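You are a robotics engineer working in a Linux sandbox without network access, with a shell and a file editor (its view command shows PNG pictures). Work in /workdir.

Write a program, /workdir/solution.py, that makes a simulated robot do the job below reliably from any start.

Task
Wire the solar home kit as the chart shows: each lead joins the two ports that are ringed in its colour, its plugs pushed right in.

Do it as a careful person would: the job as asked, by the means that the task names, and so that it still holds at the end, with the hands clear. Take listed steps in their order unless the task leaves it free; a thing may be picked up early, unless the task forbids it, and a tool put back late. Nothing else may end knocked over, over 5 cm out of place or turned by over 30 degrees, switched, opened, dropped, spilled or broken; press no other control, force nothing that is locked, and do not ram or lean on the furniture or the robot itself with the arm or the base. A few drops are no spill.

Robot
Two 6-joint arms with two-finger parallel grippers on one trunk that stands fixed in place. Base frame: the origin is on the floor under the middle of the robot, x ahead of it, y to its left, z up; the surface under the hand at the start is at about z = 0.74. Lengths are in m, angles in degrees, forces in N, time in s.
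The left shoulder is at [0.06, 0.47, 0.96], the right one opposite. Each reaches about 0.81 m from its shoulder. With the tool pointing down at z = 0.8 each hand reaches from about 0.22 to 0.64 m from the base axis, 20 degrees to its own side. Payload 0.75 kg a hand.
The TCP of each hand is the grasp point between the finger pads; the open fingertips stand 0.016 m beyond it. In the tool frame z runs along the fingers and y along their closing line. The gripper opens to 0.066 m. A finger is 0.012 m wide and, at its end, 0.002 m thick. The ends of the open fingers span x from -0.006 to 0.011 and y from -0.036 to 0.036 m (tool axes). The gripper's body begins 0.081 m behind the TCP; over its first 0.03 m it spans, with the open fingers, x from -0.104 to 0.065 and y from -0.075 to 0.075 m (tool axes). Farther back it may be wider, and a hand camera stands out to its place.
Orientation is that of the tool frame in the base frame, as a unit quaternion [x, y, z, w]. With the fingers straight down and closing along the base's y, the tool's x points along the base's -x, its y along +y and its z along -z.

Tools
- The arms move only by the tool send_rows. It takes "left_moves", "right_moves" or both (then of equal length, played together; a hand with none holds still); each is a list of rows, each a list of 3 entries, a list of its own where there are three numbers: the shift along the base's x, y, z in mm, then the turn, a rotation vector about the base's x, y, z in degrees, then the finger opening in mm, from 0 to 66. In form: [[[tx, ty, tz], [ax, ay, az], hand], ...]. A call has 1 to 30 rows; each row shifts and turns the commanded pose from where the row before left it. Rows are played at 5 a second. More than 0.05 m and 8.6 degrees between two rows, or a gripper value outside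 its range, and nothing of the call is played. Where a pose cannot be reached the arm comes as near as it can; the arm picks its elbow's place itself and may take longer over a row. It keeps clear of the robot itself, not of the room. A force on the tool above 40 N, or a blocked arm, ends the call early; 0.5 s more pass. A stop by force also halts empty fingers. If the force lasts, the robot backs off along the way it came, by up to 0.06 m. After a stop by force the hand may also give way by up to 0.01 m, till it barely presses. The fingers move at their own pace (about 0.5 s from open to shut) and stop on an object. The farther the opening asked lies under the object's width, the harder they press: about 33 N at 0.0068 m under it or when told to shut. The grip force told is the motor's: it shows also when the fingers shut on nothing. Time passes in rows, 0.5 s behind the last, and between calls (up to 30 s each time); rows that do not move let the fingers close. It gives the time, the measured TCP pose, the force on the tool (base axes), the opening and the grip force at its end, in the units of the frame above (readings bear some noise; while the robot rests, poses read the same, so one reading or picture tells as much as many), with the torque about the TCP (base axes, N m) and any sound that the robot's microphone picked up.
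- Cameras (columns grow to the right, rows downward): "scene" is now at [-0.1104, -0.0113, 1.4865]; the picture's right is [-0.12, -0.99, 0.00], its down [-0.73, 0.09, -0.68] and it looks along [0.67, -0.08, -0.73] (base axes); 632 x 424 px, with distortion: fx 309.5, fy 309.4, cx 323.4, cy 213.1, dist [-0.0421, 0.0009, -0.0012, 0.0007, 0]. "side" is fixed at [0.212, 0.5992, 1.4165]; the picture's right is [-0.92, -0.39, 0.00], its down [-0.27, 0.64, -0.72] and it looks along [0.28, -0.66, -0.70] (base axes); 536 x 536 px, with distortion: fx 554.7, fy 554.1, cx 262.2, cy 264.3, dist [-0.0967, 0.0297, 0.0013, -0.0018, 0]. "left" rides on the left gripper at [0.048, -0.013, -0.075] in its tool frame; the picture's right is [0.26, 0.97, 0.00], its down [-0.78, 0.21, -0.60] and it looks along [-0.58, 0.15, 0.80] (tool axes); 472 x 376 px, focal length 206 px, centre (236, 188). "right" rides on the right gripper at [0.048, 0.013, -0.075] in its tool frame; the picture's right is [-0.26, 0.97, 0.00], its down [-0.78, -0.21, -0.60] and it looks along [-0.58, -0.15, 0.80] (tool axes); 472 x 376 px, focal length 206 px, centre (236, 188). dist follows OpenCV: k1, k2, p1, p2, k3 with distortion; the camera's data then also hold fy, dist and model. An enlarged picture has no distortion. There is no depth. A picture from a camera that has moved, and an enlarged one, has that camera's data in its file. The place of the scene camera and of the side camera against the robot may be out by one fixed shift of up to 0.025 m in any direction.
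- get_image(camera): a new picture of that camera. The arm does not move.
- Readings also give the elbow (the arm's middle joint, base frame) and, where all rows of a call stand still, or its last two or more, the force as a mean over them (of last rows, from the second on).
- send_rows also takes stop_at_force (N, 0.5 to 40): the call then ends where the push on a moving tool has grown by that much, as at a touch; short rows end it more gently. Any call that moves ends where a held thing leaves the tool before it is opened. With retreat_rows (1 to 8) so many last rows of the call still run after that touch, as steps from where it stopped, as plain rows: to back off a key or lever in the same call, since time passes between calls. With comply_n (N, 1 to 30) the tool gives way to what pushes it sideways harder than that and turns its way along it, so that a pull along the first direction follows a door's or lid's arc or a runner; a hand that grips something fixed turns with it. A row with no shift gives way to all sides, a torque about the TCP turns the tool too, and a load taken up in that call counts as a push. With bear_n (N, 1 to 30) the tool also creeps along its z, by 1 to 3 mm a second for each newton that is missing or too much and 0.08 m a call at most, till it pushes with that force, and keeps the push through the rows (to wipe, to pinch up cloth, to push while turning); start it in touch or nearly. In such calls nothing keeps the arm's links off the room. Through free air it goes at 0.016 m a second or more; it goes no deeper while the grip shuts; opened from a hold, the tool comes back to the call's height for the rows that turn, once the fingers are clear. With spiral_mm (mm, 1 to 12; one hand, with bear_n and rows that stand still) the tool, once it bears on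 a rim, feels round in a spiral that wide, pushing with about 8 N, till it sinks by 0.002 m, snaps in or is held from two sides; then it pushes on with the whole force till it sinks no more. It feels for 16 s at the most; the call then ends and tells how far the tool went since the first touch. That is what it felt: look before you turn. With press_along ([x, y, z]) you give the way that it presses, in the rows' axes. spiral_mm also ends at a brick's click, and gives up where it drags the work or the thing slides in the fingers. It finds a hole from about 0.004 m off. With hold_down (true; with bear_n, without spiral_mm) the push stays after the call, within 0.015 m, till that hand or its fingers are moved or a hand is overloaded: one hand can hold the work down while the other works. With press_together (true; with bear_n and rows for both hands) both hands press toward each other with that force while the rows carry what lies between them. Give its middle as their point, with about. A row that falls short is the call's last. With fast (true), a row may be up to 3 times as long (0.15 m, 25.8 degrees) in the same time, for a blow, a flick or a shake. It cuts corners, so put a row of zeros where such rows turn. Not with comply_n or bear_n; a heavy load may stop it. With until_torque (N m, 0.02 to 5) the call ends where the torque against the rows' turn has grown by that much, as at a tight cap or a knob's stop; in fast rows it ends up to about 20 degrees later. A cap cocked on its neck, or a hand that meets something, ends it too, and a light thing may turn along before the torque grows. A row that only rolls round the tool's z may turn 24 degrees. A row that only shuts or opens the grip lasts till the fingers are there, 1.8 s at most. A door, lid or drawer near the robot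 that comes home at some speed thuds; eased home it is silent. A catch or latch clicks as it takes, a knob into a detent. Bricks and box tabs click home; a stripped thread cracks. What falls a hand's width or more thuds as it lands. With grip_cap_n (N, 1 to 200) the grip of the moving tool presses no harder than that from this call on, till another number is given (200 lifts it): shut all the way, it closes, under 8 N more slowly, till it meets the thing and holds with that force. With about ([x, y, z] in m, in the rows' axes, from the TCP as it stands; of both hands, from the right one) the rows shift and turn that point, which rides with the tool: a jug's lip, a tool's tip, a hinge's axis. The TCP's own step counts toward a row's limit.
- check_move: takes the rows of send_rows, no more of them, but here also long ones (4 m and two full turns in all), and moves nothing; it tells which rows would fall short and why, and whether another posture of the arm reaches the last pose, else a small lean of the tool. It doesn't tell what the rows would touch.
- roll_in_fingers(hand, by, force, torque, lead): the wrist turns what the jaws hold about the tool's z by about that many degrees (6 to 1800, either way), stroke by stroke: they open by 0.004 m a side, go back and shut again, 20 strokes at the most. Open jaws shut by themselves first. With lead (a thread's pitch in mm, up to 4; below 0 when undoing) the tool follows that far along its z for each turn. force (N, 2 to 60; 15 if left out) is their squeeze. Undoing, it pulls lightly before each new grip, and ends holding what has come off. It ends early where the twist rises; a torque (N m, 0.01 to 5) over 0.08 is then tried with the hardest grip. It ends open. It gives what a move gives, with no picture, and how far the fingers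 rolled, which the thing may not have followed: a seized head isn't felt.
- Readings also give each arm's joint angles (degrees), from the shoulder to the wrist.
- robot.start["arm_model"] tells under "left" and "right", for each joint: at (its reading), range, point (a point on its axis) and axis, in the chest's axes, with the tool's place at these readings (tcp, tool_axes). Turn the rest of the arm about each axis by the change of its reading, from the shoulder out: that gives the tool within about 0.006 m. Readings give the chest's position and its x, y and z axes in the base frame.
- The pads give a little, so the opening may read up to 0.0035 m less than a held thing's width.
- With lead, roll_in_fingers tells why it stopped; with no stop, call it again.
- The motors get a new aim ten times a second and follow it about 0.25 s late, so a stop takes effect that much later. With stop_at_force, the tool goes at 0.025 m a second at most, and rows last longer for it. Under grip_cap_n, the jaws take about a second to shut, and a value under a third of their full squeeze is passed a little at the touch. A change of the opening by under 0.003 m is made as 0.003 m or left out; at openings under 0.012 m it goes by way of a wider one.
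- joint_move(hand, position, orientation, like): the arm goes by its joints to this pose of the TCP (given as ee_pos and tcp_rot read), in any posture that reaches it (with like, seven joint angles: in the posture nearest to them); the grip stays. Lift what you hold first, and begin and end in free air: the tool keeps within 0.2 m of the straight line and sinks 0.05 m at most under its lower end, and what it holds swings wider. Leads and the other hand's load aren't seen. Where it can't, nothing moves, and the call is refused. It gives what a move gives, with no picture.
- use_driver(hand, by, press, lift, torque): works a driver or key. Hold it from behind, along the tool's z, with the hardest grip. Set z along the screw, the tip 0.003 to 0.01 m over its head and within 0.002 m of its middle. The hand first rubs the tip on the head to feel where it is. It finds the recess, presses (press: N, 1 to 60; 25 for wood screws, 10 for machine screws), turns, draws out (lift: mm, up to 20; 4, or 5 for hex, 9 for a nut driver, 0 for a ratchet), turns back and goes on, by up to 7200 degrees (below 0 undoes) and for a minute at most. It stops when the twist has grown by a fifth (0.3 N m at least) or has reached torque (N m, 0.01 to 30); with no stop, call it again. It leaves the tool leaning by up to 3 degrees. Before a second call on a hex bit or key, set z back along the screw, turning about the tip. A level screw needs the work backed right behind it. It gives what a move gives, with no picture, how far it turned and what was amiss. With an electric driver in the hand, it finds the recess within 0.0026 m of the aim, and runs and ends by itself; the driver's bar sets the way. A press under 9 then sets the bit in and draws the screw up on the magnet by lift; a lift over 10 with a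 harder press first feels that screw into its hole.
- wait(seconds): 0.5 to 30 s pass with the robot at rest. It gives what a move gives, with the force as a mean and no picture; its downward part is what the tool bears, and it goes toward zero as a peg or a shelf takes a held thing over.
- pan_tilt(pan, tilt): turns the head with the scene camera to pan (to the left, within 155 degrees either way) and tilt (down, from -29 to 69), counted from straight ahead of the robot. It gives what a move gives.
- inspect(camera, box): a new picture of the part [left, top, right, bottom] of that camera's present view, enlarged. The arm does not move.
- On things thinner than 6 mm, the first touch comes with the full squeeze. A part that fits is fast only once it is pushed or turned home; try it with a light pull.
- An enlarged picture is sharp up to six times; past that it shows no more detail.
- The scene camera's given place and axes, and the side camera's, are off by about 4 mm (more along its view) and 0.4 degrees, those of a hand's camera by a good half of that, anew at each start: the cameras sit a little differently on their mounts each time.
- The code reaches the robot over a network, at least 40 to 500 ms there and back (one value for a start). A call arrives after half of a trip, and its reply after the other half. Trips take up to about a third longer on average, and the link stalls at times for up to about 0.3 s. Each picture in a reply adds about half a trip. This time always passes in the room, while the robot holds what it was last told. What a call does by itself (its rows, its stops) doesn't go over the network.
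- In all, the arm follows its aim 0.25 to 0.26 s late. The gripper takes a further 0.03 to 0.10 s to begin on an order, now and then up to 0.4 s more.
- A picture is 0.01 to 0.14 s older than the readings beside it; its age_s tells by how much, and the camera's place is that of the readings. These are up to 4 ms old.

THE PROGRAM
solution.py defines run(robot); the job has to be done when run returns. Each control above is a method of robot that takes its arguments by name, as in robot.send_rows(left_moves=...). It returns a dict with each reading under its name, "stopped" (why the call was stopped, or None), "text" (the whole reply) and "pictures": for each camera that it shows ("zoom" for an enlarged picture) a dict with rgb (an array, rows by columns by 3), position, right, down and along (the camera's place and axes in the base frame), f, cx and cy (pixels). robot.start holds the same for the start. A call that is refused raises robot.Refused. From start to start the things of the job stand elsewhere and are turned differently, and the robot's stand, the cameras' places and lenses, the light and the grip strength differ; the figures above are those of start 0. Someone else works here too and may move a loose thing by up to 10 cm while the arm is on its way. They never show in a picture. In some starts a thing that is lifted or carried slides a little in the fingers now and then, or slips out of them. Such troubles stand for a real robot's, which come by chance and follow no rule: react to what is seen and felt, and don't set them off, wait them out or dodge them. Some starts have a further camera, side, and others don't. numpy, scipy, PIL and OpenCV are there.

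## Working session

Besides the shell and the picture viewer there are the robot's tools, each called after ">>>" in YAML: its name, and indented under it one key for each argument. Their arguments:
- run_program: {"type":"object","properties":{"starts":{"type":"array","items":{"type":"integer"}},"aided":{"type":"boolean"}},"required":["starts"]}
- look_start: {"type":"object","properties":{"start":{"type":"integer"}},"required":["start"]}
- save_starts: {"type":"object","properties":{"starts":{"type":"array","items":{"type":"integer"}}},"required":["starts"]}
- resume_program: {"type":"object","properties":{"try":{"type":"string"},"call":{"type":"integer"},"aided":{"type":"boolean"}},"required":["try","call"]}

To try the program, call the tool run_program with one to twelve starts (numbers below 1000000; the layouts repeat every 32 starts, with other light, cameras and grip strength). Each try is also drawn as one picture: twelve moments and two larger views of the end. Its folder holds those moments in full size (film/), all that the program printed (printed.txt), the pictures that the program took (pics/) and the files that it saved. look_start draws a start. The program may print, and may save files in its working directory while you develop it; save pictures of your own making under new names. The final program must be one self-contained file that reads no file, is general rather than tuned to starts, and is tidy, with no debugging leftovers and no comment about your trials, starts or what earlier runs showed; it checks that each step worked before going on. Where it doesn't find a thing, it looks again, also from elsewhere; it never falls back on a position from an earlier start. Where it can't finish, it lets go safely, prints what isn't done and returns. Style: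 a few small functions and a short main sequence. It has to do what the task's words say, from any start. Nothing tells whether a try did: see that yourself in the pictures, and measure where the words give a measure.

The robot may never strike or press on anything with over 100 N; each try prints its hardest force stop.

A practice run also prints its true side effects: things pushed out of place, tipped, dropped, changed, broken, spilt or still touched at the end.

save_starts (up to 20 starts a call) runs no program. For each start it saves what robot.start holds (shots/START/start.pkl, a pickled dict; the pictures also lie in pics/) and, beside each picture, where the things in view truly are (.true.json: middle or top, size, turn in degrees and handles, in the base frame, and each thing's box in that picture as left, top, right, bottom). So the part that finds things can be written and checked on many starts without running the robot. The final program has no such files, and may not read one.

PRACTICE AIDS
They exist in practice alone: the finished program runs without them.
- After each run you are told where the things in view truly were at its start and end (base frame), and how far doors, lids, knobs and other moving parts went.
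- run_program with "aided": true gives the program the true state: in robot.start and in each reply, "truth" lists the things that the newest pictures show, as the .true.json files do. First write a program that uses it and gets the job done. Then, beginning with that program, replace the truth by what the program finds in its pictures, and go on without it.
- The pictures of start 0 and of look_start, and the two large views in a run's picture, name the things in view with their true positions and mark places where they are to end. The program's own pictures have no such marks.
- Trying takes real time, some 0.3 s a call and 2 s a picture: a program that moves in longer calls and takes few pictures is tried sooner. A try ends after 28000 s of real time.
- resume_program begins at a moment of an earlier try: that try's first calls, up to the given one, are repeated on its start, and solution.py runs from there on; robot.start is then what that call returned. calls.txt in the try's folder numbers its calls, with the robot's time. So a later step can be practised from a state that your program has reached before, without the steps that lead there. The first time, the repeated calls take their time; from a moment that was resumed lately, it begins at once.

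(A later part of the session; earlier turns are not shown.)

View /workdir/v/a.png

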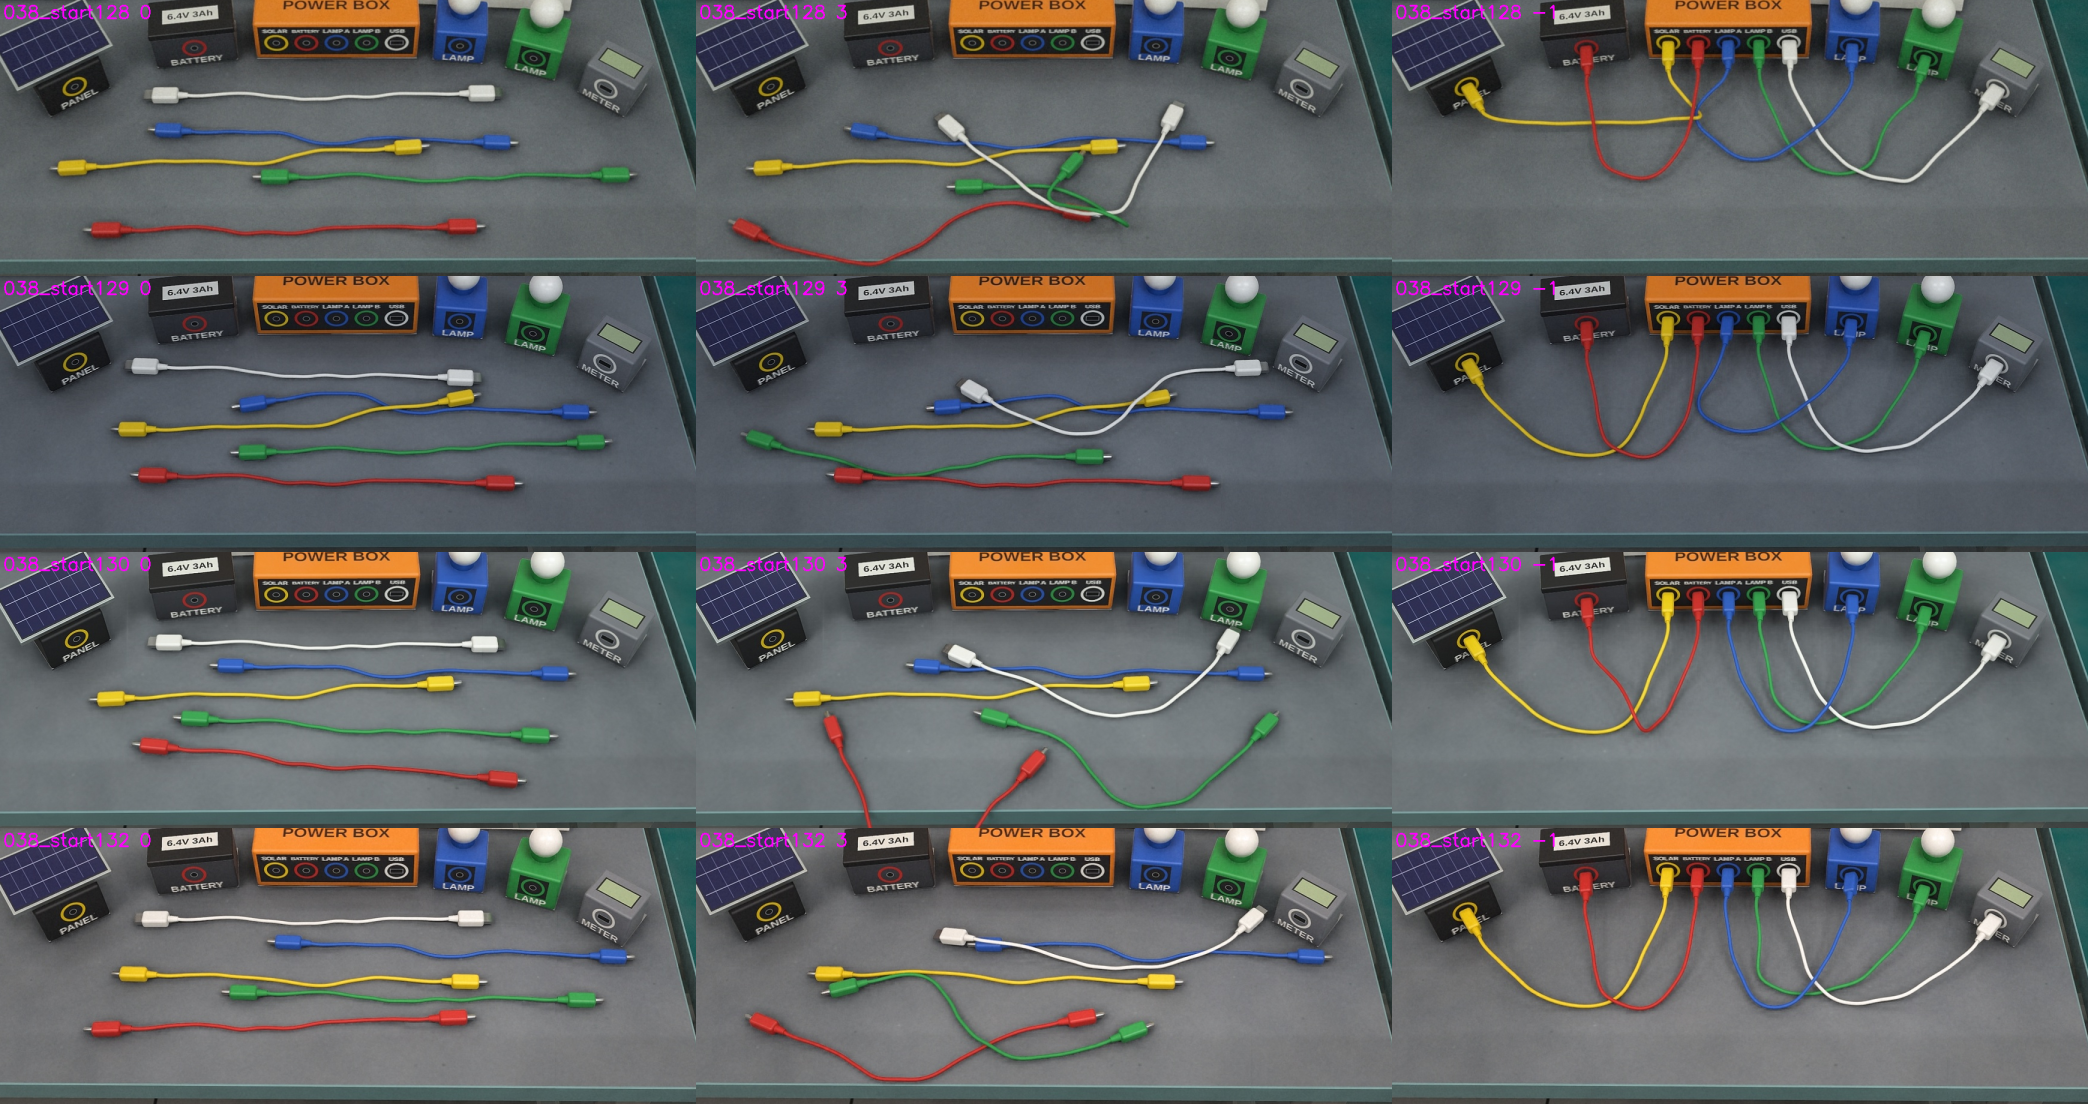

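```bash
cd /workdir && ls && cat build.sh final.sh && wc -l core.py arm.py job.py && cat core.py
```

```text
__pycache__
arm.py
arm_v1.py
build.sh
cal1.py
cal2.py
core.py
core_v1.py
core_v2.py
crop.py
dbg.py
dev.py
devlib.py
dims.py
exp.py
expbase.py
fallback_v2.py
final.sh
heldset.py
id2.pkl
jb.py
job.py
job_norun.py
job_v1.py
kin.py
layouts.pkl
mont.py
mosaics.pkl
pics
runs
sc.py
sc2.py
shots
solution.py
st.py
start0
summ.py
t0.py
t1.py
t10.py
t11.py
t12.py
t13.py
t14.py
t15.py
t16.py
t17.py
t18.py
t19.py
t2.py
t20.py
t21.py
t22.py
t23.py
t24.py
t25.py
t26.py
t27.py
t28.py
t29.py
t3.py
t30.py
t31.py
t32.py
t33.py
t34.py
t35.py
t36.py
t37.py
t38.py
t39.py
t4.py
t5.py
t6.py
t7.py
t8.py
t9.py
v
v1_dev.py
v2
v3
v4
vis.py
#!/bin/bash
cd /workdir
( cat core.py; echo; echo "import sys; sys.path.insert(0,'/workdir')"; echo "from dev import *"; for f in "$@"; do grep -v '^from \(core\|arm\|job\) import' $f; echo; done ) > solution.py
python3 -m py_compile solution.py
#!/bin/bash
cd /workdir
python3 - <<'P'
import re
parts=[]
for f in ('core.py','arm.py','job.py'):
    lines=[l for l in open(f).read().split('\n') if not re.match(r'\s*(log\(|note\(|self\.last =|from (core|arm|job) import)',l)]
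    parts.append('\n'.join(lines).strip('\n'))
open('solution.py','w').write('\n\n\n'.join(parts)+'\n')
P
python3 -m py_compile solution.py && wc -l solution.py && grep -n "log(\|note(\|fmt(" solution.py
  348 core.py
  261 arm.py
  625 job.py
 1234 total
from collections import namedtuple
from itertools import islice, product

import cv2
import numpy as np
from numpy.linalg import inv, norm
from scipy.ndimage import map_coordinates
from scipy.optimize import least_squares
from scipy.spatial.transform import Rotation

MM = 0.001
COLOURS = ("yellow", "red", "blue", "green", "white")
TABLE = 0.74
PORT_Z = TABLE + 32 * MM
LYING_Z = TABLE + 6 * MM
PITCH = 33 * MM
RING = (10 * MM, 13.1 * MM)
BODY, PIN, HEIGHT, CORNER = 28 * MM, 10 * MM, 12 * MM, 3 * MM
RELIEF = (4.2 * MM, 2.7 * MM)
TONGUE = np.array([21, 5.5, 2.25]) * MM
ROUND = np.linspace(0, 2 * np.pi, 40, endpoint=False) + 0.05
CELLS = np.moveaxis(np.mgrid[150:700, -600:600, 0:1], 0, -1)[:, :, 0] * MM
# Lines across the way of the cord behind a plug, in the plug's frame.
TAIL = np.array([[(-back, share * (back - 24), 0) for share in np.linspace(-0.7, 0.7, 15)] for back in range(28, 48, 2)]) * MM
WIDTH = {colour: (16 if colour == "white" else 13) * MM for colour in COLOURS}


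# ---------------------------------------------------------------- geometry

def frame(pos=(0, 0, 0), yaw=0, pitch=0, roll=0):
    pose = np.eye(4)
    pose[:3, :3] = Rotation.from_euler("ZYX", [yaw, pitch, roll], degrees=True).as_matrix()
    pose[:3, 3] = pos
    return pose


NOSE = frame((BODY / 2 + PIN, 0, 0))


def screw(motion):
    pose = np.eye(4)
    pose[:3, :3] = cv2.Rodrigues(np.array(motion[3:], float))[0]
    pose[:3, 3] = motion[:3]
    return pose


def unscrew(pose):
    return np.r_[pose[:3, 3], Rotation.from_matrix(pose[:3, :3]).as_rotvec()]


def gap(pose, goal):
    """Shift and turn (base axes) that lead from pose to goal."""
    return np.r_[goal[:3, 3] - pose[:3, 3], Rotation.from_matrix(goal[:3, :3] @ pose[:3, :3].T).as_rotvec()]


def apply(pose, points):
    return points @ pose[:3, :3].T + pose[:3, 3]


def unit(vectors):
    return vectors / norm(vectors, axis=-1, keepdims=True)


def heading(pose):
    return np.degrees(np.arctan2(pose[1, 0], pose[0, 0]))


def level(pose):
    return frame(pose[:3, 3], heading(pose))


def distance(pose, other):
    return norm(pose[:3, 3] - other[:3, 3])


def raised(pose, height):
    return frame((0, 0, height)) @ pose


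# ---------------------------------------------------------------- outlines
# An outline is a list of (colour, points, normals) in the thing's own frame, as seen from an eye.

def edge(eye, start, end, outward, count):
    points = np.linspace(start, end, count)
    normals = unit(np.cross(np.subtract(end, start), points - eye))
    return points, normals * np.sign(normals @ outward)[:, None]


def joined(colour, edges):
    return colour, np.concatenate([e[0] for e in edges]), np.concatenate([e[1] for e in edges])


def plug_outline(colour, on_side=False):
    """The rounded body, less what its strain relief hides, and the strain relief."""
    core = np.array([BODY, HEIGHT, WIDTH[colour]] if on_side else [BODY, WIDTH[colour], HEIGHT]) / 2 - CORNER

    def outline(eye):
        edges = []
        for i, j, k in ((0, 1, 2), (1, 2, 0), (2, 0, 1)):
            for a, b in ((1, 1), (1, -1), (-1, 1), (-1, -1)):
                if (eye[j] * a > core[j]) != (eye[k] * b > core[k]):
                    side = np.eye(3)[j] * a + np.eye(3)[k] * b
                    half = np.eye(3)[i] * core[i]
                    points, normals = edge(eye, side * core - half, side * core + half, side, 24 if i == 0 else 12)
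                    edges.append((points + CORNER * normals, normals))
        first = unit(np.cross([1, 0, 0], eye))
        normals = np.c_[np.cos(ROUND), np.sin(ROUND)] @ [first, np.cross(unit(eye), first)]
        rays = unit(np.sign(normals) * core - eye)
        normals = unit(normals - rays * (rays * normals).sum(1, keepdims=True))
        edges.append((np.sign(normals) * core + CORNER * normals, normals))
        _, points, normals = joined(colour, edges)
        hidden = (normals[:, 0] < -0.4) & (abs(points @ first) < RELIEF[0] + 0.5 * MM)
        edges = [(points[~hidden], normals[~hidden])]
        for side in (first, -first):
            start, end = [[-BODY / 2 - back * MM, 0, 0] + side * np.interp(back, (0, 10), RELIEF) for back in (5, 9)]
            edges.append(edge(eye, start, end, side, 6))
        if colour == "white" and eye[0] < 0 and not on_side:
            edges.append(edge(eye, TONGUE * [1, -1, 1], TONGUE, [1, 0, 0], 12))
        return [joined(colour, edges)]
    return outline


def ring_outline(places):
    """Rings in the plane x = 0; places maps each colour to its y."""
    radial = np.c_[0 * ROUND, np.cos(ROUND), np.sin(ROUND)]

    def outline(eye):
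        parts = []
        for colour, y in places.items():
            edges = []
            for radius, sign in zip(RING, (-1, 1)):
                points = radial * radius + [0, y, 0]
                normals = unit(np.cross(np.cross([1, 0, 0], radial), points - eye))
                edges.append((points, normals * sign * np.sign((normals * radial).sum(1))[:, None]))
            parts.append(joined("flat " + colour, edges))
        return parts
    return outline


def finger_outline(opening):
    def outline(eye):
        edges = []
        for s in (-1, 1):
            rear, front = np.array([[4.85 * MM, s * opening / 2, 0], [-4.85 * MM, s * opening / 2, 0]])
            outer = rear + [0, s * 1.8 * MM, 0]
            edges += [edge(eye, rear, front, [0, -s, 0], 20),
                      edge(eye, outer, outer + np.array([1.9, s * 4.7, -10]) * MM, [1, 0, 0], 20),
                      edge(eye, front, front + np.array([-2, 0, -10]) * MM, [0, -s, 0], 20)]
        return [joined("black", edges)]
    return outline


BOX_PLACES = {colour: (2 - k) * PITCH for k, colour in enumerate(COLOURS)}


# ---------------------------------------------------------------- pictures

def camera_pose(picture):
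    pose = frame(picture["position"])
    pose[:3, :3] = Rotation.from_matrix(np.c_[picture["right"], picture["down"], picture["along"]]).as_matrix()
    return pose


def likeness(rgb, paint):
    """A map that steps up by about one from the background to that paint. Shade counts only for "flat" paints."""
    colour, flat = paint.split()[-1], paint.startswith("flat")
    r, g, b = cv2.GaussianBlur(rgb.astype(np.float32), (0, 0), 0.8).transpose(2, 0, 1)
    top = np.maximum(np.maximum(r, g), b)
    if colour == "white":
        least = np.minimum(np.minimum(r, g), b)
        warmth = np.log((r + 20) / (b + 20)) + np.clip((least - 190) / 150, 0, 0.2)
        return least / 120 if flat else 0.9 * np.log(least + 20) + 3 * np.minimum(warmth - np.median(warmth), 0.1)
    if colour == "black":
        return -np.log(top + 20)
    excess = {"red": lambda: (r - g - 2 * np.maximum(0, g - b)) / 0.55,
              "blue": lambda: (b - (np.maximum(r, g) + r) / 2) / 0.45,
              "green": lambda: (g - np.maximum(r, b)) / 0.4,
              "yellow": lambda: (np.minimum(r, g) - b - 3 * np.maximum(0, 0.78 * r - g)) / 0.55}[colour]()
    return np.maximum(excess / (120 if flat else top + 40), 0)


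class View:
    """An undistorted picture with the pose of its camera."""

    def __init__(self, picture, pose):
        self.rgb, self.f, self.pose = picture["rgb"], picture["f"], pose
        self.centre = np.array([picture["cx"], picture["cy"]]) - 0.5
        self.maps = {}

    def project(self, points):
        seen = apply(inv(self.pose), points)
        return seen[..., :2] / seen[..., 2:] * self.f + self.centre

    def sample(self, colour, points):
        if colour not in self.maps:
            self.maps[colour] = likeness(self.rgb, colour)
        pixels = self.project(points)
        return map_coordinates(self.maps[colour], [pixels[..., 1], pixels[..., 0]], order=1, cval=np.nan)

    def eye(self, pose):
        return apply(inv(pose), self.pose[:3, 3])

    def contrast(self, colour, points, offsets):
        return np.nan_to_num(self.sample(colour, points - offsets) - self.sample(colour, points + offsets))

    def search(self, outline, poses, shifts, blur=1.5 * MM):
        """Of all poses with all shifts (base axes), the one whose outline shows best, and its score."""
        best = (-np.inf, None)
        for pose in poses:
            steps = [self.contrast(colour, apply(pose, points[::2]) + shifts[:, None],
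                                   normals[::2] @ pose[:3, :3].T * blur)
                     for colour, points, normals in outline(self.eye(pose))]
            scores = np.clip(np.concatenate(steps, 1) / 0.4, -1, 1).mean(1)
            if scores.max() > best[0]:
                best = (scores.max(), frame(shifts[scores.argmax()]) @ pose)
        return best[1], best[0]

    def across(self, pose, reach, step):
        """A grid of shifts at right angles to the line of sight."""
        ray = unit(pose[:3, 3] - self.pose[:3, 3])
        first = unit(np.cross(ray, self.pose[:3, 0]))
        return grid(reach, step)[:, :2] @ np.array([first, np.cross(ray, first)])

    def edges(self, part, pose, reach, pixel):
        """How far the picture's edges lie from the outline's points along their normals; NaN where none is."""
        colour, points, normals = part
        steps = np.arange(-reach - pixel, reach + 1.01 * pixel, pixel / 2)
        normals = (normals @ pose[:3, :3].T)[:, None]
        drop = self.contrast(colour, apply(pose, points)[:, None] + normals * steps[:, None],
                             normals * max(1.2 * pixel, 0.25 * MM))
        before, middle, after = drop[:, :-2], drop[:, 1:-1], drop[:, 2:]
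        peaks = (middle >= before) & (middle > after) & (middle > 0.1)
        merit = peaks * np.sqrt(abs(middle)) * (1 - 0.5 * (steps[1:-1] / steps[-1]) ** 2)
        at = np.arange(len(points)), merit.argmax(1)
        fine = pixel / 4 * (after - before)[at] / np.maximum((2 * middle - before - after)[at], 1e-6)
        return np.where(peaks[at], steps[1:-1][at[1]] + fine, np.nan)

    def fit(self, outline, pose, sigma, reaches=(2, 1.5, 1, 0.7, 0.5), prior=None):
        """Draws the outline onto the picture's edges. Gives the pose and the share of the outline that is seen.

        sigma tells how far the pose may lie from the prior: three shifts in mm, three turns in degrees, own axes.
        """
        prior, swell = pose if prior is None else prior, 0
        pixel = norm(self.eye(pose)) / self.f
        firmness = np.diag(np.r_[np.multiply(sigma[:3], MM), np.radians(sigma[3:]), pixel / 4] ** -2)
        for reach in np.multiply(reaches, MM):
            parts = [(colour, points + swell * normals, normals) for colour, points, normals in outline(self.eye(pose))]
            offsets = np.concatenate([self.edges(part, pose, reach, pixel) for part in parts])
            found = np.isfinite(offsets)
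            slopes = np.concatenate([np.c_[n, np.cross(p, n), np.ones(len(p))] for _, p, n in parts])[found]
            pull, motion = firmness @ np.r_[unscrew(inv(pose) @ prior), -swell], np.zeros(7)
            for width in np.array([1, 0.7, 0.5, 0.35, 0.25]) * reach + pixel / 4:
                misses = offsets[found] - slopes @ motion
                weighted = slopes.T / ((1 + (misses / width) ** 2) * (0.3 * MM + pixel / 2)) ** 2
                motion = np.linalg.solve(weighted @ slopes + firmness, weighted @ offsets[found] + pull)
            self.last = (pose, parts, offsets, found, abs(misses) < 0.25 * MM + pixel / 2, swell)
            pose, swell = pose @ screw(motion[:6]), swell + motion[6]
        return pose, np.sum(abs(misses) < 0.25 * MM + pixel / 2) / len(offsets)


def grid(reach, step):
    ticks = np.arange(-round(reach / step), round(reach / step) + 1) * step
    return np.array([(x, y, 0) for x in ticks for y in ticks])


def stitch(tiles):
    """One picture from enlarged pictures of the same camera."""
    f = tiles[0]["f"]
    corners = np.array([(np.array([[0, 0], t["rgb"].shape[1::-1]]) - [t["cx"], t["cy"]]) * f / t["f"] for t in tiles])
    low, high = corners[:, 0].min(0), corners[:, 1].max(0)
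    size = tuple((high - low).astype(int))
    rgb = np.zeros((size[1], size[0], 3), np.uint8)
    for tile, corner in zip(tiles, corners):
        scale = f / tile["f"]
        warp = np.c_[np.eye(2) * scale, corner[0] - low + (scale - 1) / 2]
        cv2.warpAffine(tile["rgb"], warp, size, rgb, borderMode=cv2.BORDER_TRANSPARENT)
    return dict(tiles[0], rgb=rgb, cx=-low[0], cy=-low[1])


def plan_view(view, colour, z):
    """The colour's map on a level plane, one cell to a millimetre, and the cells' places."""
    places = CELLS + [0, 0, z]
    values = view.sample(colour, places).astype(np.float32)
    return np.nan_to_num(values - np.nanmedian(values)), places


def read_plan(values, points):
    return map_coordinates(values, np.moveaxis((points - CELLS[0, 0])[..., :2] / MM, -1, 0), order=0)


def standing_out(values):
    """How far the values rise over those round them."""
    levels = np.clip(100 + 100 * values, 0, 255).astype(np.uint8)
    return cv2.subtract(levels, cv2.medianBlur(levels, 51)).astype(np.float32) / 100


def find_cord(view, colour, allowed):
    """The cells of the plan where that colour shows, less specks."""
    values, places = plan_view(view, colour, LYING_Z)
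    cells = (standing_out(values) > 0.33) & allowed(places)
    _, pieces, sizes, _ = cv2.connectedComponentsWithStats(np.uint8(cells), connectivity=4)
    return cells & (sizes[pieces, cv2.CC_STAT_AREA] > 130)


def summits(values, places, floor, count):
    tops = (values == cv2.dilate(values, np.ones((21, 21)))) & (values > floor)
    return places[tops][np.argsort(-values[tops])[:count]]


def disc(size):
    return cv2.getStructuringElement(cv2.MORPH_ELLIPSE, (size, size))


def find_rings(view, colour):
    values, places = plan_view(view, "flat " + colour, PORT_Z)
    hollows = cv2.GaussianBlur(cv2.morphologyEx(values, cv2.MORPH_BLACKHAT, disc(23)), (0, 0), 4)
    outline, rings = ring_outline({colour: 0}), []
    for place in summits(hollows, places, 0.15, 25):
        pose, score = view.search(outline, [frame(place, yaw) for yaw in range(-60, 61, 15)], grid(4 * MM, MM))
        if score > 0.35:
            pose, seen = view.fit(outline, pose, (5, 5, 0.01, 0.01, 0.01, 15))
            if seen > 0.65 and all(distance(pose, other) > 0.02 for _, other in rings):
                rings.append((seen + score, pose))
    return [pose for _, pose in sorted(rings, key=lambda ring: -ring[0])[:2]]


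def find_plugs(view, colour, allowed):
    """Poses in which plugs of that colour may lie on the table, each with its merit."""
    values, places = plan_view(view, colour, LYING_Z)
    values = standing_out(values)
    blobs = cv2.morphologyEx(values, cv2.MORPH_OPEN, disc(7))
    outline, plugs = plug_outline(colour), []
    for place in summits(cv2.GaussianBlur(blobs, (0, 0), 5) * allowed(places), places, 0.12, 12):
        found, score = view.search(outline, [frame(place, yaw) for yaw in range(0, 360, 10)], grid(6 * MM, 1.5 * MM))
        for turn in (0, 180) if score > 0.4 else ():
            pose, seen = view.fit(outline, found @ frame(yaw=turn), (5, 5, 0.01, 3, 3, 10))
            paint = np.median(read_plan(values, apply(pose, grid(4 * MM, MM) * [2.5, 1, 1])))
            if seen > 0.4 and paint > 0.35:
                cord = np.minimum(read_plan(values, apply(pose, TAIL)).max(1) / paint, 1).mean()
                plugs.append((seen + score + cord, pose))
    return plugs


def find_inserted(view, colour, port):
    """The pose of the plug that sticks in that port, or None."""
    homes = [port @ frame((-BODY / 2, 0, 0), roll=roll) for roll in range(-30, 31, 15)]
    pose, score = view.search(plug_outline(colour), homes, np.arange(-10, 2)[:, None] * MM * port[:3, 0])
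    return view.fit(plug_outline(colour), pose, (5, 1, 0.01, 10, 1, 2))[0] if score > 0.45 else None
```

```bash
cd /workdir && cat arm.py
```

```text
from core import *


# ---------------------------------------------------------------- arms

JOINTS = [0, 1, 3, 4, 5, 6]
LOWEST = np.array([-168, -98, 22, -168, 14, -168])
HIGHEST = np.array([168, 66, 170, 168, 118, 168])
PLAY = np.array([0.11, 0.85, 0.3, 0.12, 0.12, 0.1])
STIFFNESS = np.array([70, 260, 350, 58, 122, 16])
MOST_LAG = 4.5
# An aim that lies more than 0.08 m from the tool is given up by the robot.
STRETCH = 0.074
BENT = np.array([50, 30, 70, 0, 80, 0])
TIP = frame((1 * MM, 0, 16 * MM))
CUBE = np.array(list(product(range(-12, 13), repeat=3)))


class Trouble(Exception):
    """A step has not worked."""


def pointing(tilt):
    """The fingers' orientation when they point down and, by tilt, along x."""
    return frame(pitch=180 - tilt)


class Hand:
    """One arm. Its poses are those of the point between the fingertips, in the scene camera's world."""

    def __init__(self, robot, side):
        model, chest = robot.start["arm_model"][side], np.array(robot.start["chest position"])
        self.robot, self.side, self.reply = robot, side, robot.start
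        self.outward = 1 if side == "left" else -1
        self.zero = np.array(model["at"])[JOINTS]
        self.pivots, self.axes = np.array(model["point"])[JOINTS] + chest, unit(np.array(model["axis"])[JOINTS])
        self.home = frame(model["tcp"] + chest)
        self.home[:3, :3] = Rotation.from_matrix(np.transpose(model["tool_axes"])).as_matrix()
        self.errors, self.lag, self.drift = np.zeros(9), np.zeros(6), np.zeros(6)
        self.aim, self.opening = self.joints, 66
        self.lens = robot.start["pictures"][side]
        self.mount = inv(self.tip(self.joints)) @ camera_pose(self.lens)

    def read(self, name):
        return self.reply[f"{self.side}_{name}"]

    @property
    def joints(self):
        return np.array(self.read("joint angles"))[JOINTS]

    @property
    def pose(self):
        return self.tip(self.joints)

    def chain(self, joints):
        """The tool's pose by the arm's model, with the pivots and axes of the joints."""
        pose, pivots, axes = np.eye(4), [], []
        for pivot, axis, angle in zip(self.pivots, self.axes, np.radians(joints - self.zero)):
            pivots.append(apply(pose, pivot))
            axes.append(pose[:3, :3] @ axis)
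            turn = screw(np.r_[0, 0, 0, axis * angle])
            turn[:3, 3] = pivot - apply(turn, pivot)
            pose = pose @ turn
        return pose @ self.home, np.array(pivots), np.array(axes)

    def tip(self, joints):
        pose = self.chain(joints + self.errors[:6])[0] @ TIP
        pose[:3, 3] += self.errors[6:] * MM
        return pose

    def solve(self, goal, joints=BENT):
        """The joint angles that reach the goal within their limits, or None."""
        tool = frame(-self.errors[6:] * MM) @ goal @ inv(TIP)
        joints = joints + self.errors[:6]
        for _ in range(40):
            pose, pivots, axes = self.chain(joints)
            miss = gap(pose, tool)
            if abs(miss).max() < 1e-5:
                joints = joints - self.errors[:6]
                if joints[4] < 0:
                    joints = joints * [1, 1, 1, 1, -1, 1] + [0, 0, 0, 180, -2 * self.errors[4], 180]
                joints = (joints + 180) % 360 - 180
                return joints if ((LOWEST < joints) & (joints < HIGHEST)).all() else None
            slopes = np.c_[np.cross(axes, pose[:3, 3] - pivots), axes]
            step = np.degrees(np.linalg.solve(slopes @ slopes.T + 1e-6 * np.eye(6), slopes @ miss))
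            joints = joints + step * min(1, 30 / abs(step).max())
        return None

    def reaches(self, goal):
        return self.solve(goal) is not None

    def nearest(self, goal):
        """The joint angles that reach the goal or, at the joints' limits, miss it by 5 mm or 15 degrees at most."""
        if self.reaches(goal):
            return self.solve(goal)
        allowed = np.repeat([5 * MM, np.radians(15)], 3)
        fit = least_squares(lambda joints: gap(self.tip(joints), goal) / allowed,
                            np.clip(self.joints, LOWEST + 1, HIGHEST - 1), bounds=(LOWEST, HIGHEST))
        log("NB nearest", fmt(fit.fun * allowed))
        if norm(fit.fun) > 1:
            raise Trouble(f"the {self.side} hand does not reach its goal")
        return fit.x

    def route(self, goal, stride):
        """Joint angles along a straight line to the goal, the turn being shared out evenly over the joints."""
        start, end = self.joints, self.nearest(goal)
        line = self.pose[:3, 3], goal[:3, 3]
        count = int(max(norm(line[1] - line[0]) / stride, norm(end - start) / 8)) + 1
        for share in np.arange(1, count + 1) / count:
            even = start + share * (end - start)
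            pose = self.tip(even)
            pose[:3, 3] = line[0] + share * (line[1] - line[0])
            straight = self.solve(pose, even)
            yield straight if straight is not None and abs(straight - even).max() < 40 else even

    def send(self, aims, **options):
        rows = []
        for aim in aims:
            step = gap(self.chain(self.aim)[0], self.chain(aim)[0])
            parts = int(max(norm(step[:3]) / 0.045, np.degrees(norm(step[3:])) / 8)) + 1
            rows += [[list(step[:3] / MM / parts), list(np.degrees(step[3:]) / parts), self.opening]] * parts
            self.aim = aim
        for first in range(0, len(rows), 30):
            self.reply = self.robot.send_rows(**{f"{self.side}_moves": rows[first:first + 30]}, **options)
            if self.reply["stopped"]:
                log("STOP", self.reply["stopped"])
                self.aim = self.joints
                return False
        return True

    def move(self, goal, stride=0.03):
        """Goes to the goal, leading each joint by its lag and by its friction in the way that it turns."""
        aims, before = [], self.joints
        for joints in self.route(goal, stride):
            self.drift = np.where(abs(joints - before) > 0.04, np.sign(joints - before), self.drift)
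            aims.append(joints + self.lag + self.drift * PLAY)
            before = joints
        self.follow(aims + aims[-1:])
        self.lag = self.aim - self.joints - self.drift * PLAY
        log("    lag", self.side[0], self.lag)

    def follow(self, aims, **options):
        """Sends the aims and makes sure that the arm has gone with them."""
        if not self.send(aims, **options) or abs(self.aim - self.joints).max() > MOST_LAG:
            log("NB lag", self.aim - self.joints, self.read("contact_force"))
            reason = self.reply["stopped"] or f"something holds the {self.side} hand back"
            self.relax(self.lag)
            raise Trouble(reason)

    def slopes(self, point):
        """The shift and turn at that point for one degree of each joint."""
        _, pivots, axes = self.chain(self.joints + self.errors[:6])
        return np.radians(np.c_[np.cross(axes, point - self.errors[6:] * MM - pivots), axes])

    def nudge(self, point, shift):
        """Shifts that point a little, allowing for friction. The aim keeps its turn: small turns come out coarse."""
        before, slopes, best = self.joints, self.slopes(point), shift
        for size in (1.5 * MM, 0.15 * MM):
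            orders = best + size * CUBE
            pulls = self.aim + orders @ inv(slopes)[:3] - self.lag - before
            turns = pulls - np.clip(pulls, -PLAY, PLAY)
            k = np.argmin(norm(turns @ slopes[:, :3] - shift, axis=1) + 0.04 * norm(orders - shift, axis=1))
            best = orders[k]
        self.follow([self.aim + best @ inv(slopes)[:3]] * 2)
        self.drift = np.sign(np.where(abs(self.joints - before) > 0.15, self.joints - before, turns[k]))
        self.lag = np.where(self.drift, self.aim - self.joints - self.drift * PLAY, self.lag)
        log("    nudge want", shift * 1e3, "cmd", best * 1e3, "miss", ((self.joints - before) @ slopes[:, :3] - shift) * 1e3, "dq", np.round(turns[k], 1), self.joints - before)

    def press(self, aim, point, force):
        """Leads the soft joints so far beyond the aim that the hand pushes with that force at that point.

        Where that would be too far, the force is slanted toward the way in which the arm is stiff.
        """
        give = np.degrees(np.degrees(self.slopes(point)[:, :3])) / STIFFNESS[:, None]
        for slant in sorted(np.arange(-0.6, 0.61, 0.03), key=abs):
            led = aim + give @ (force + np.cross([0, 0, slant], force))
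            if distance(self.chain(led)[0], self.chain(self.joints)[0]) < STRETCH:
                log("    slant", round(slant, 2))
                return self.send([led] * 2)
        return False

    def relax(self, lag):
        """Stops pressing by going back to a lag of the free arm. The aim is given outright, not as a step."""
        aim, self.lag, self.drift = self.joints + lag, lag, np.zeros(6)
        tool = self.chain(aim)[0]
        try:
            self.reply = self.robot.joint_move(hand=self.side, position=list(tool[:3, 3]), like=self.read("joint angles"),
                                               orientation=list(Rotation.from_matrix(tool[:3, :3]).as_quat()))
            self.aim = self.joints if self.reply["stopped"] else aim
            log("    relaxed", self.read("contact_force"), self.aim - self.joints, self.reply["stopped"])
        except self.robot.Refused as refusal:
            log("NB refused", refusal)
            self.send([aim] * 2)

    def grip(self, opening, force=200):
        """Moves the fingers, with that force at most. Gives the opening that they come to."""
        self.opening = opening
        self.follow([self.aim] * 3, grip_cap_n=force)
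        return self.read("opening")

    def look(self, point, radius):
        """An enlarged view of all that lies within radius of the point."""
        camera = self.pose @ self.mount
        return View(enlarge(self.robot, self.side, self.lens, apply(inv(camera), point), radius), camera)


def enlarge(robot, camera, lens, point, radius):
    """An enlarged picture round a point that is given in the camera's own axes."""
    size = np.array(lens["rgb"].shape[1::-1])
    half = size / 2 * np.clip(2 * radius * lens["f"] / point[2] / size[1], 1 / 6, 1)
    middle = np.clip(point[:2] / point[2] * lens["f"] + [lens["cx"], lens["cy"]], half, size - half)
    box = [round(edge) for edge in np.r_[middle - half, middle + half]]
    return robot.inspect(camera=camera, box=box)["pictures"]["zoom"]


def find_fingers(hand):
    """Measures where the camera sits against the fingertips."""
    tip, outline = hand.pose, finger_outline(hand.read("opening"))
    view = hand.look(tip[:3, 3], 0.032)
    found = view.search(outline, [tip], view.across(tip, 9 * MM, 0.7 * MM), MM)[0]
    found, seen = view.fit(outline, found, (3, 3, 3, 0.3, 0.3, 0.3), prior=tip)
    note(view, "fingers", seen=seen, at=unscrew(inv(tip) @ found))
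    return seen, inv(found) @ view.pose


def sight_box(hand, box):
    """The pose of the hand's camera, as the power box's rings tell it, or None."""
    view, outline = hand.look(box[:3, 3], 0.11), ring_outline(BOX_PLACES)
    found = view.search(ring_outline({"blue": 0}), [box], view.across(box, 0.06, 2 * MM))[0]
    ray = unit(found[:3, 3] - view.pose[:3, 3])
    rolled = [found @ screw(np.r_[0, 0, 0, ray @ found[:3, :3] * roll]) for roll in np.radians(np.arange(-9, 10, 1.5))]
    found = view.search(outline, rolled, np.arange(-0.04, 0.04, 4 * MM)[:, None] * ray)[0]
    found, seen = view.fit(outline, found, (30, 30, 30, 10, 10, 10), (3, 3, 2, 2, 1.5, 1, 0.7))
    note(view, "box", seen=seen, at=gap(box, found))
    return box @ inv(found) @ view.pose if seen > 0.55 else None


def calibrate(hand, box):
    """Finds the camera's mount and the errors of the joints' readings from views of the power box."""
    sightings, mounts = [], []

    def misses(errors):
        hand.errors = errors
        gaps = np.array([gap(hand.tip(joints), camera @ inv(hand.mount)) for joints, camera in sightings])
        return np.r_[np.ravel(gaps * np.repeat([1 / MM, 170], 3)), errors * np.repeat([0.5, 0.1, 0.5], [6, 2, 1])]

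    hand.opening = 44
    for yaw, tilt, lean in ((15, 35, 10), (40, 40, 0), (-30, 45, 10), (10, 20, 20), (-10, 55, 15), (0, 30, -15),
                            (50, 20, 15), (25, 50, 25), (60, 45, -10)):
        goal = box @ frame((-0.02, 0, 0), -yaw * hand.outward, 0, lean * hand.outward) @ pointing(tilt) @ frame((0, 0, -0.12))
        if len(sightings) < 5 and hand.reaches(goal):
            hand.move(goal)
            mounts += [find_fingers(hand)]
            hand.mount = max(mounts, key=lambda mount: mount[0])[1]
            camera = sight_box(hand, box)
            if camera is not None:
                sightings.append((hand.joints, camera))
                hand.errors = least_squares(misses, hand.errors, loss="soft_l1", f_scale=2).x
    log("errors", hand.errors, abs(misses(hand.errors)[:-9]).max())
    if len(sightings) < 3:
        raise Trouble(f"the {hand.side} hand's camera does not see the power box")
```

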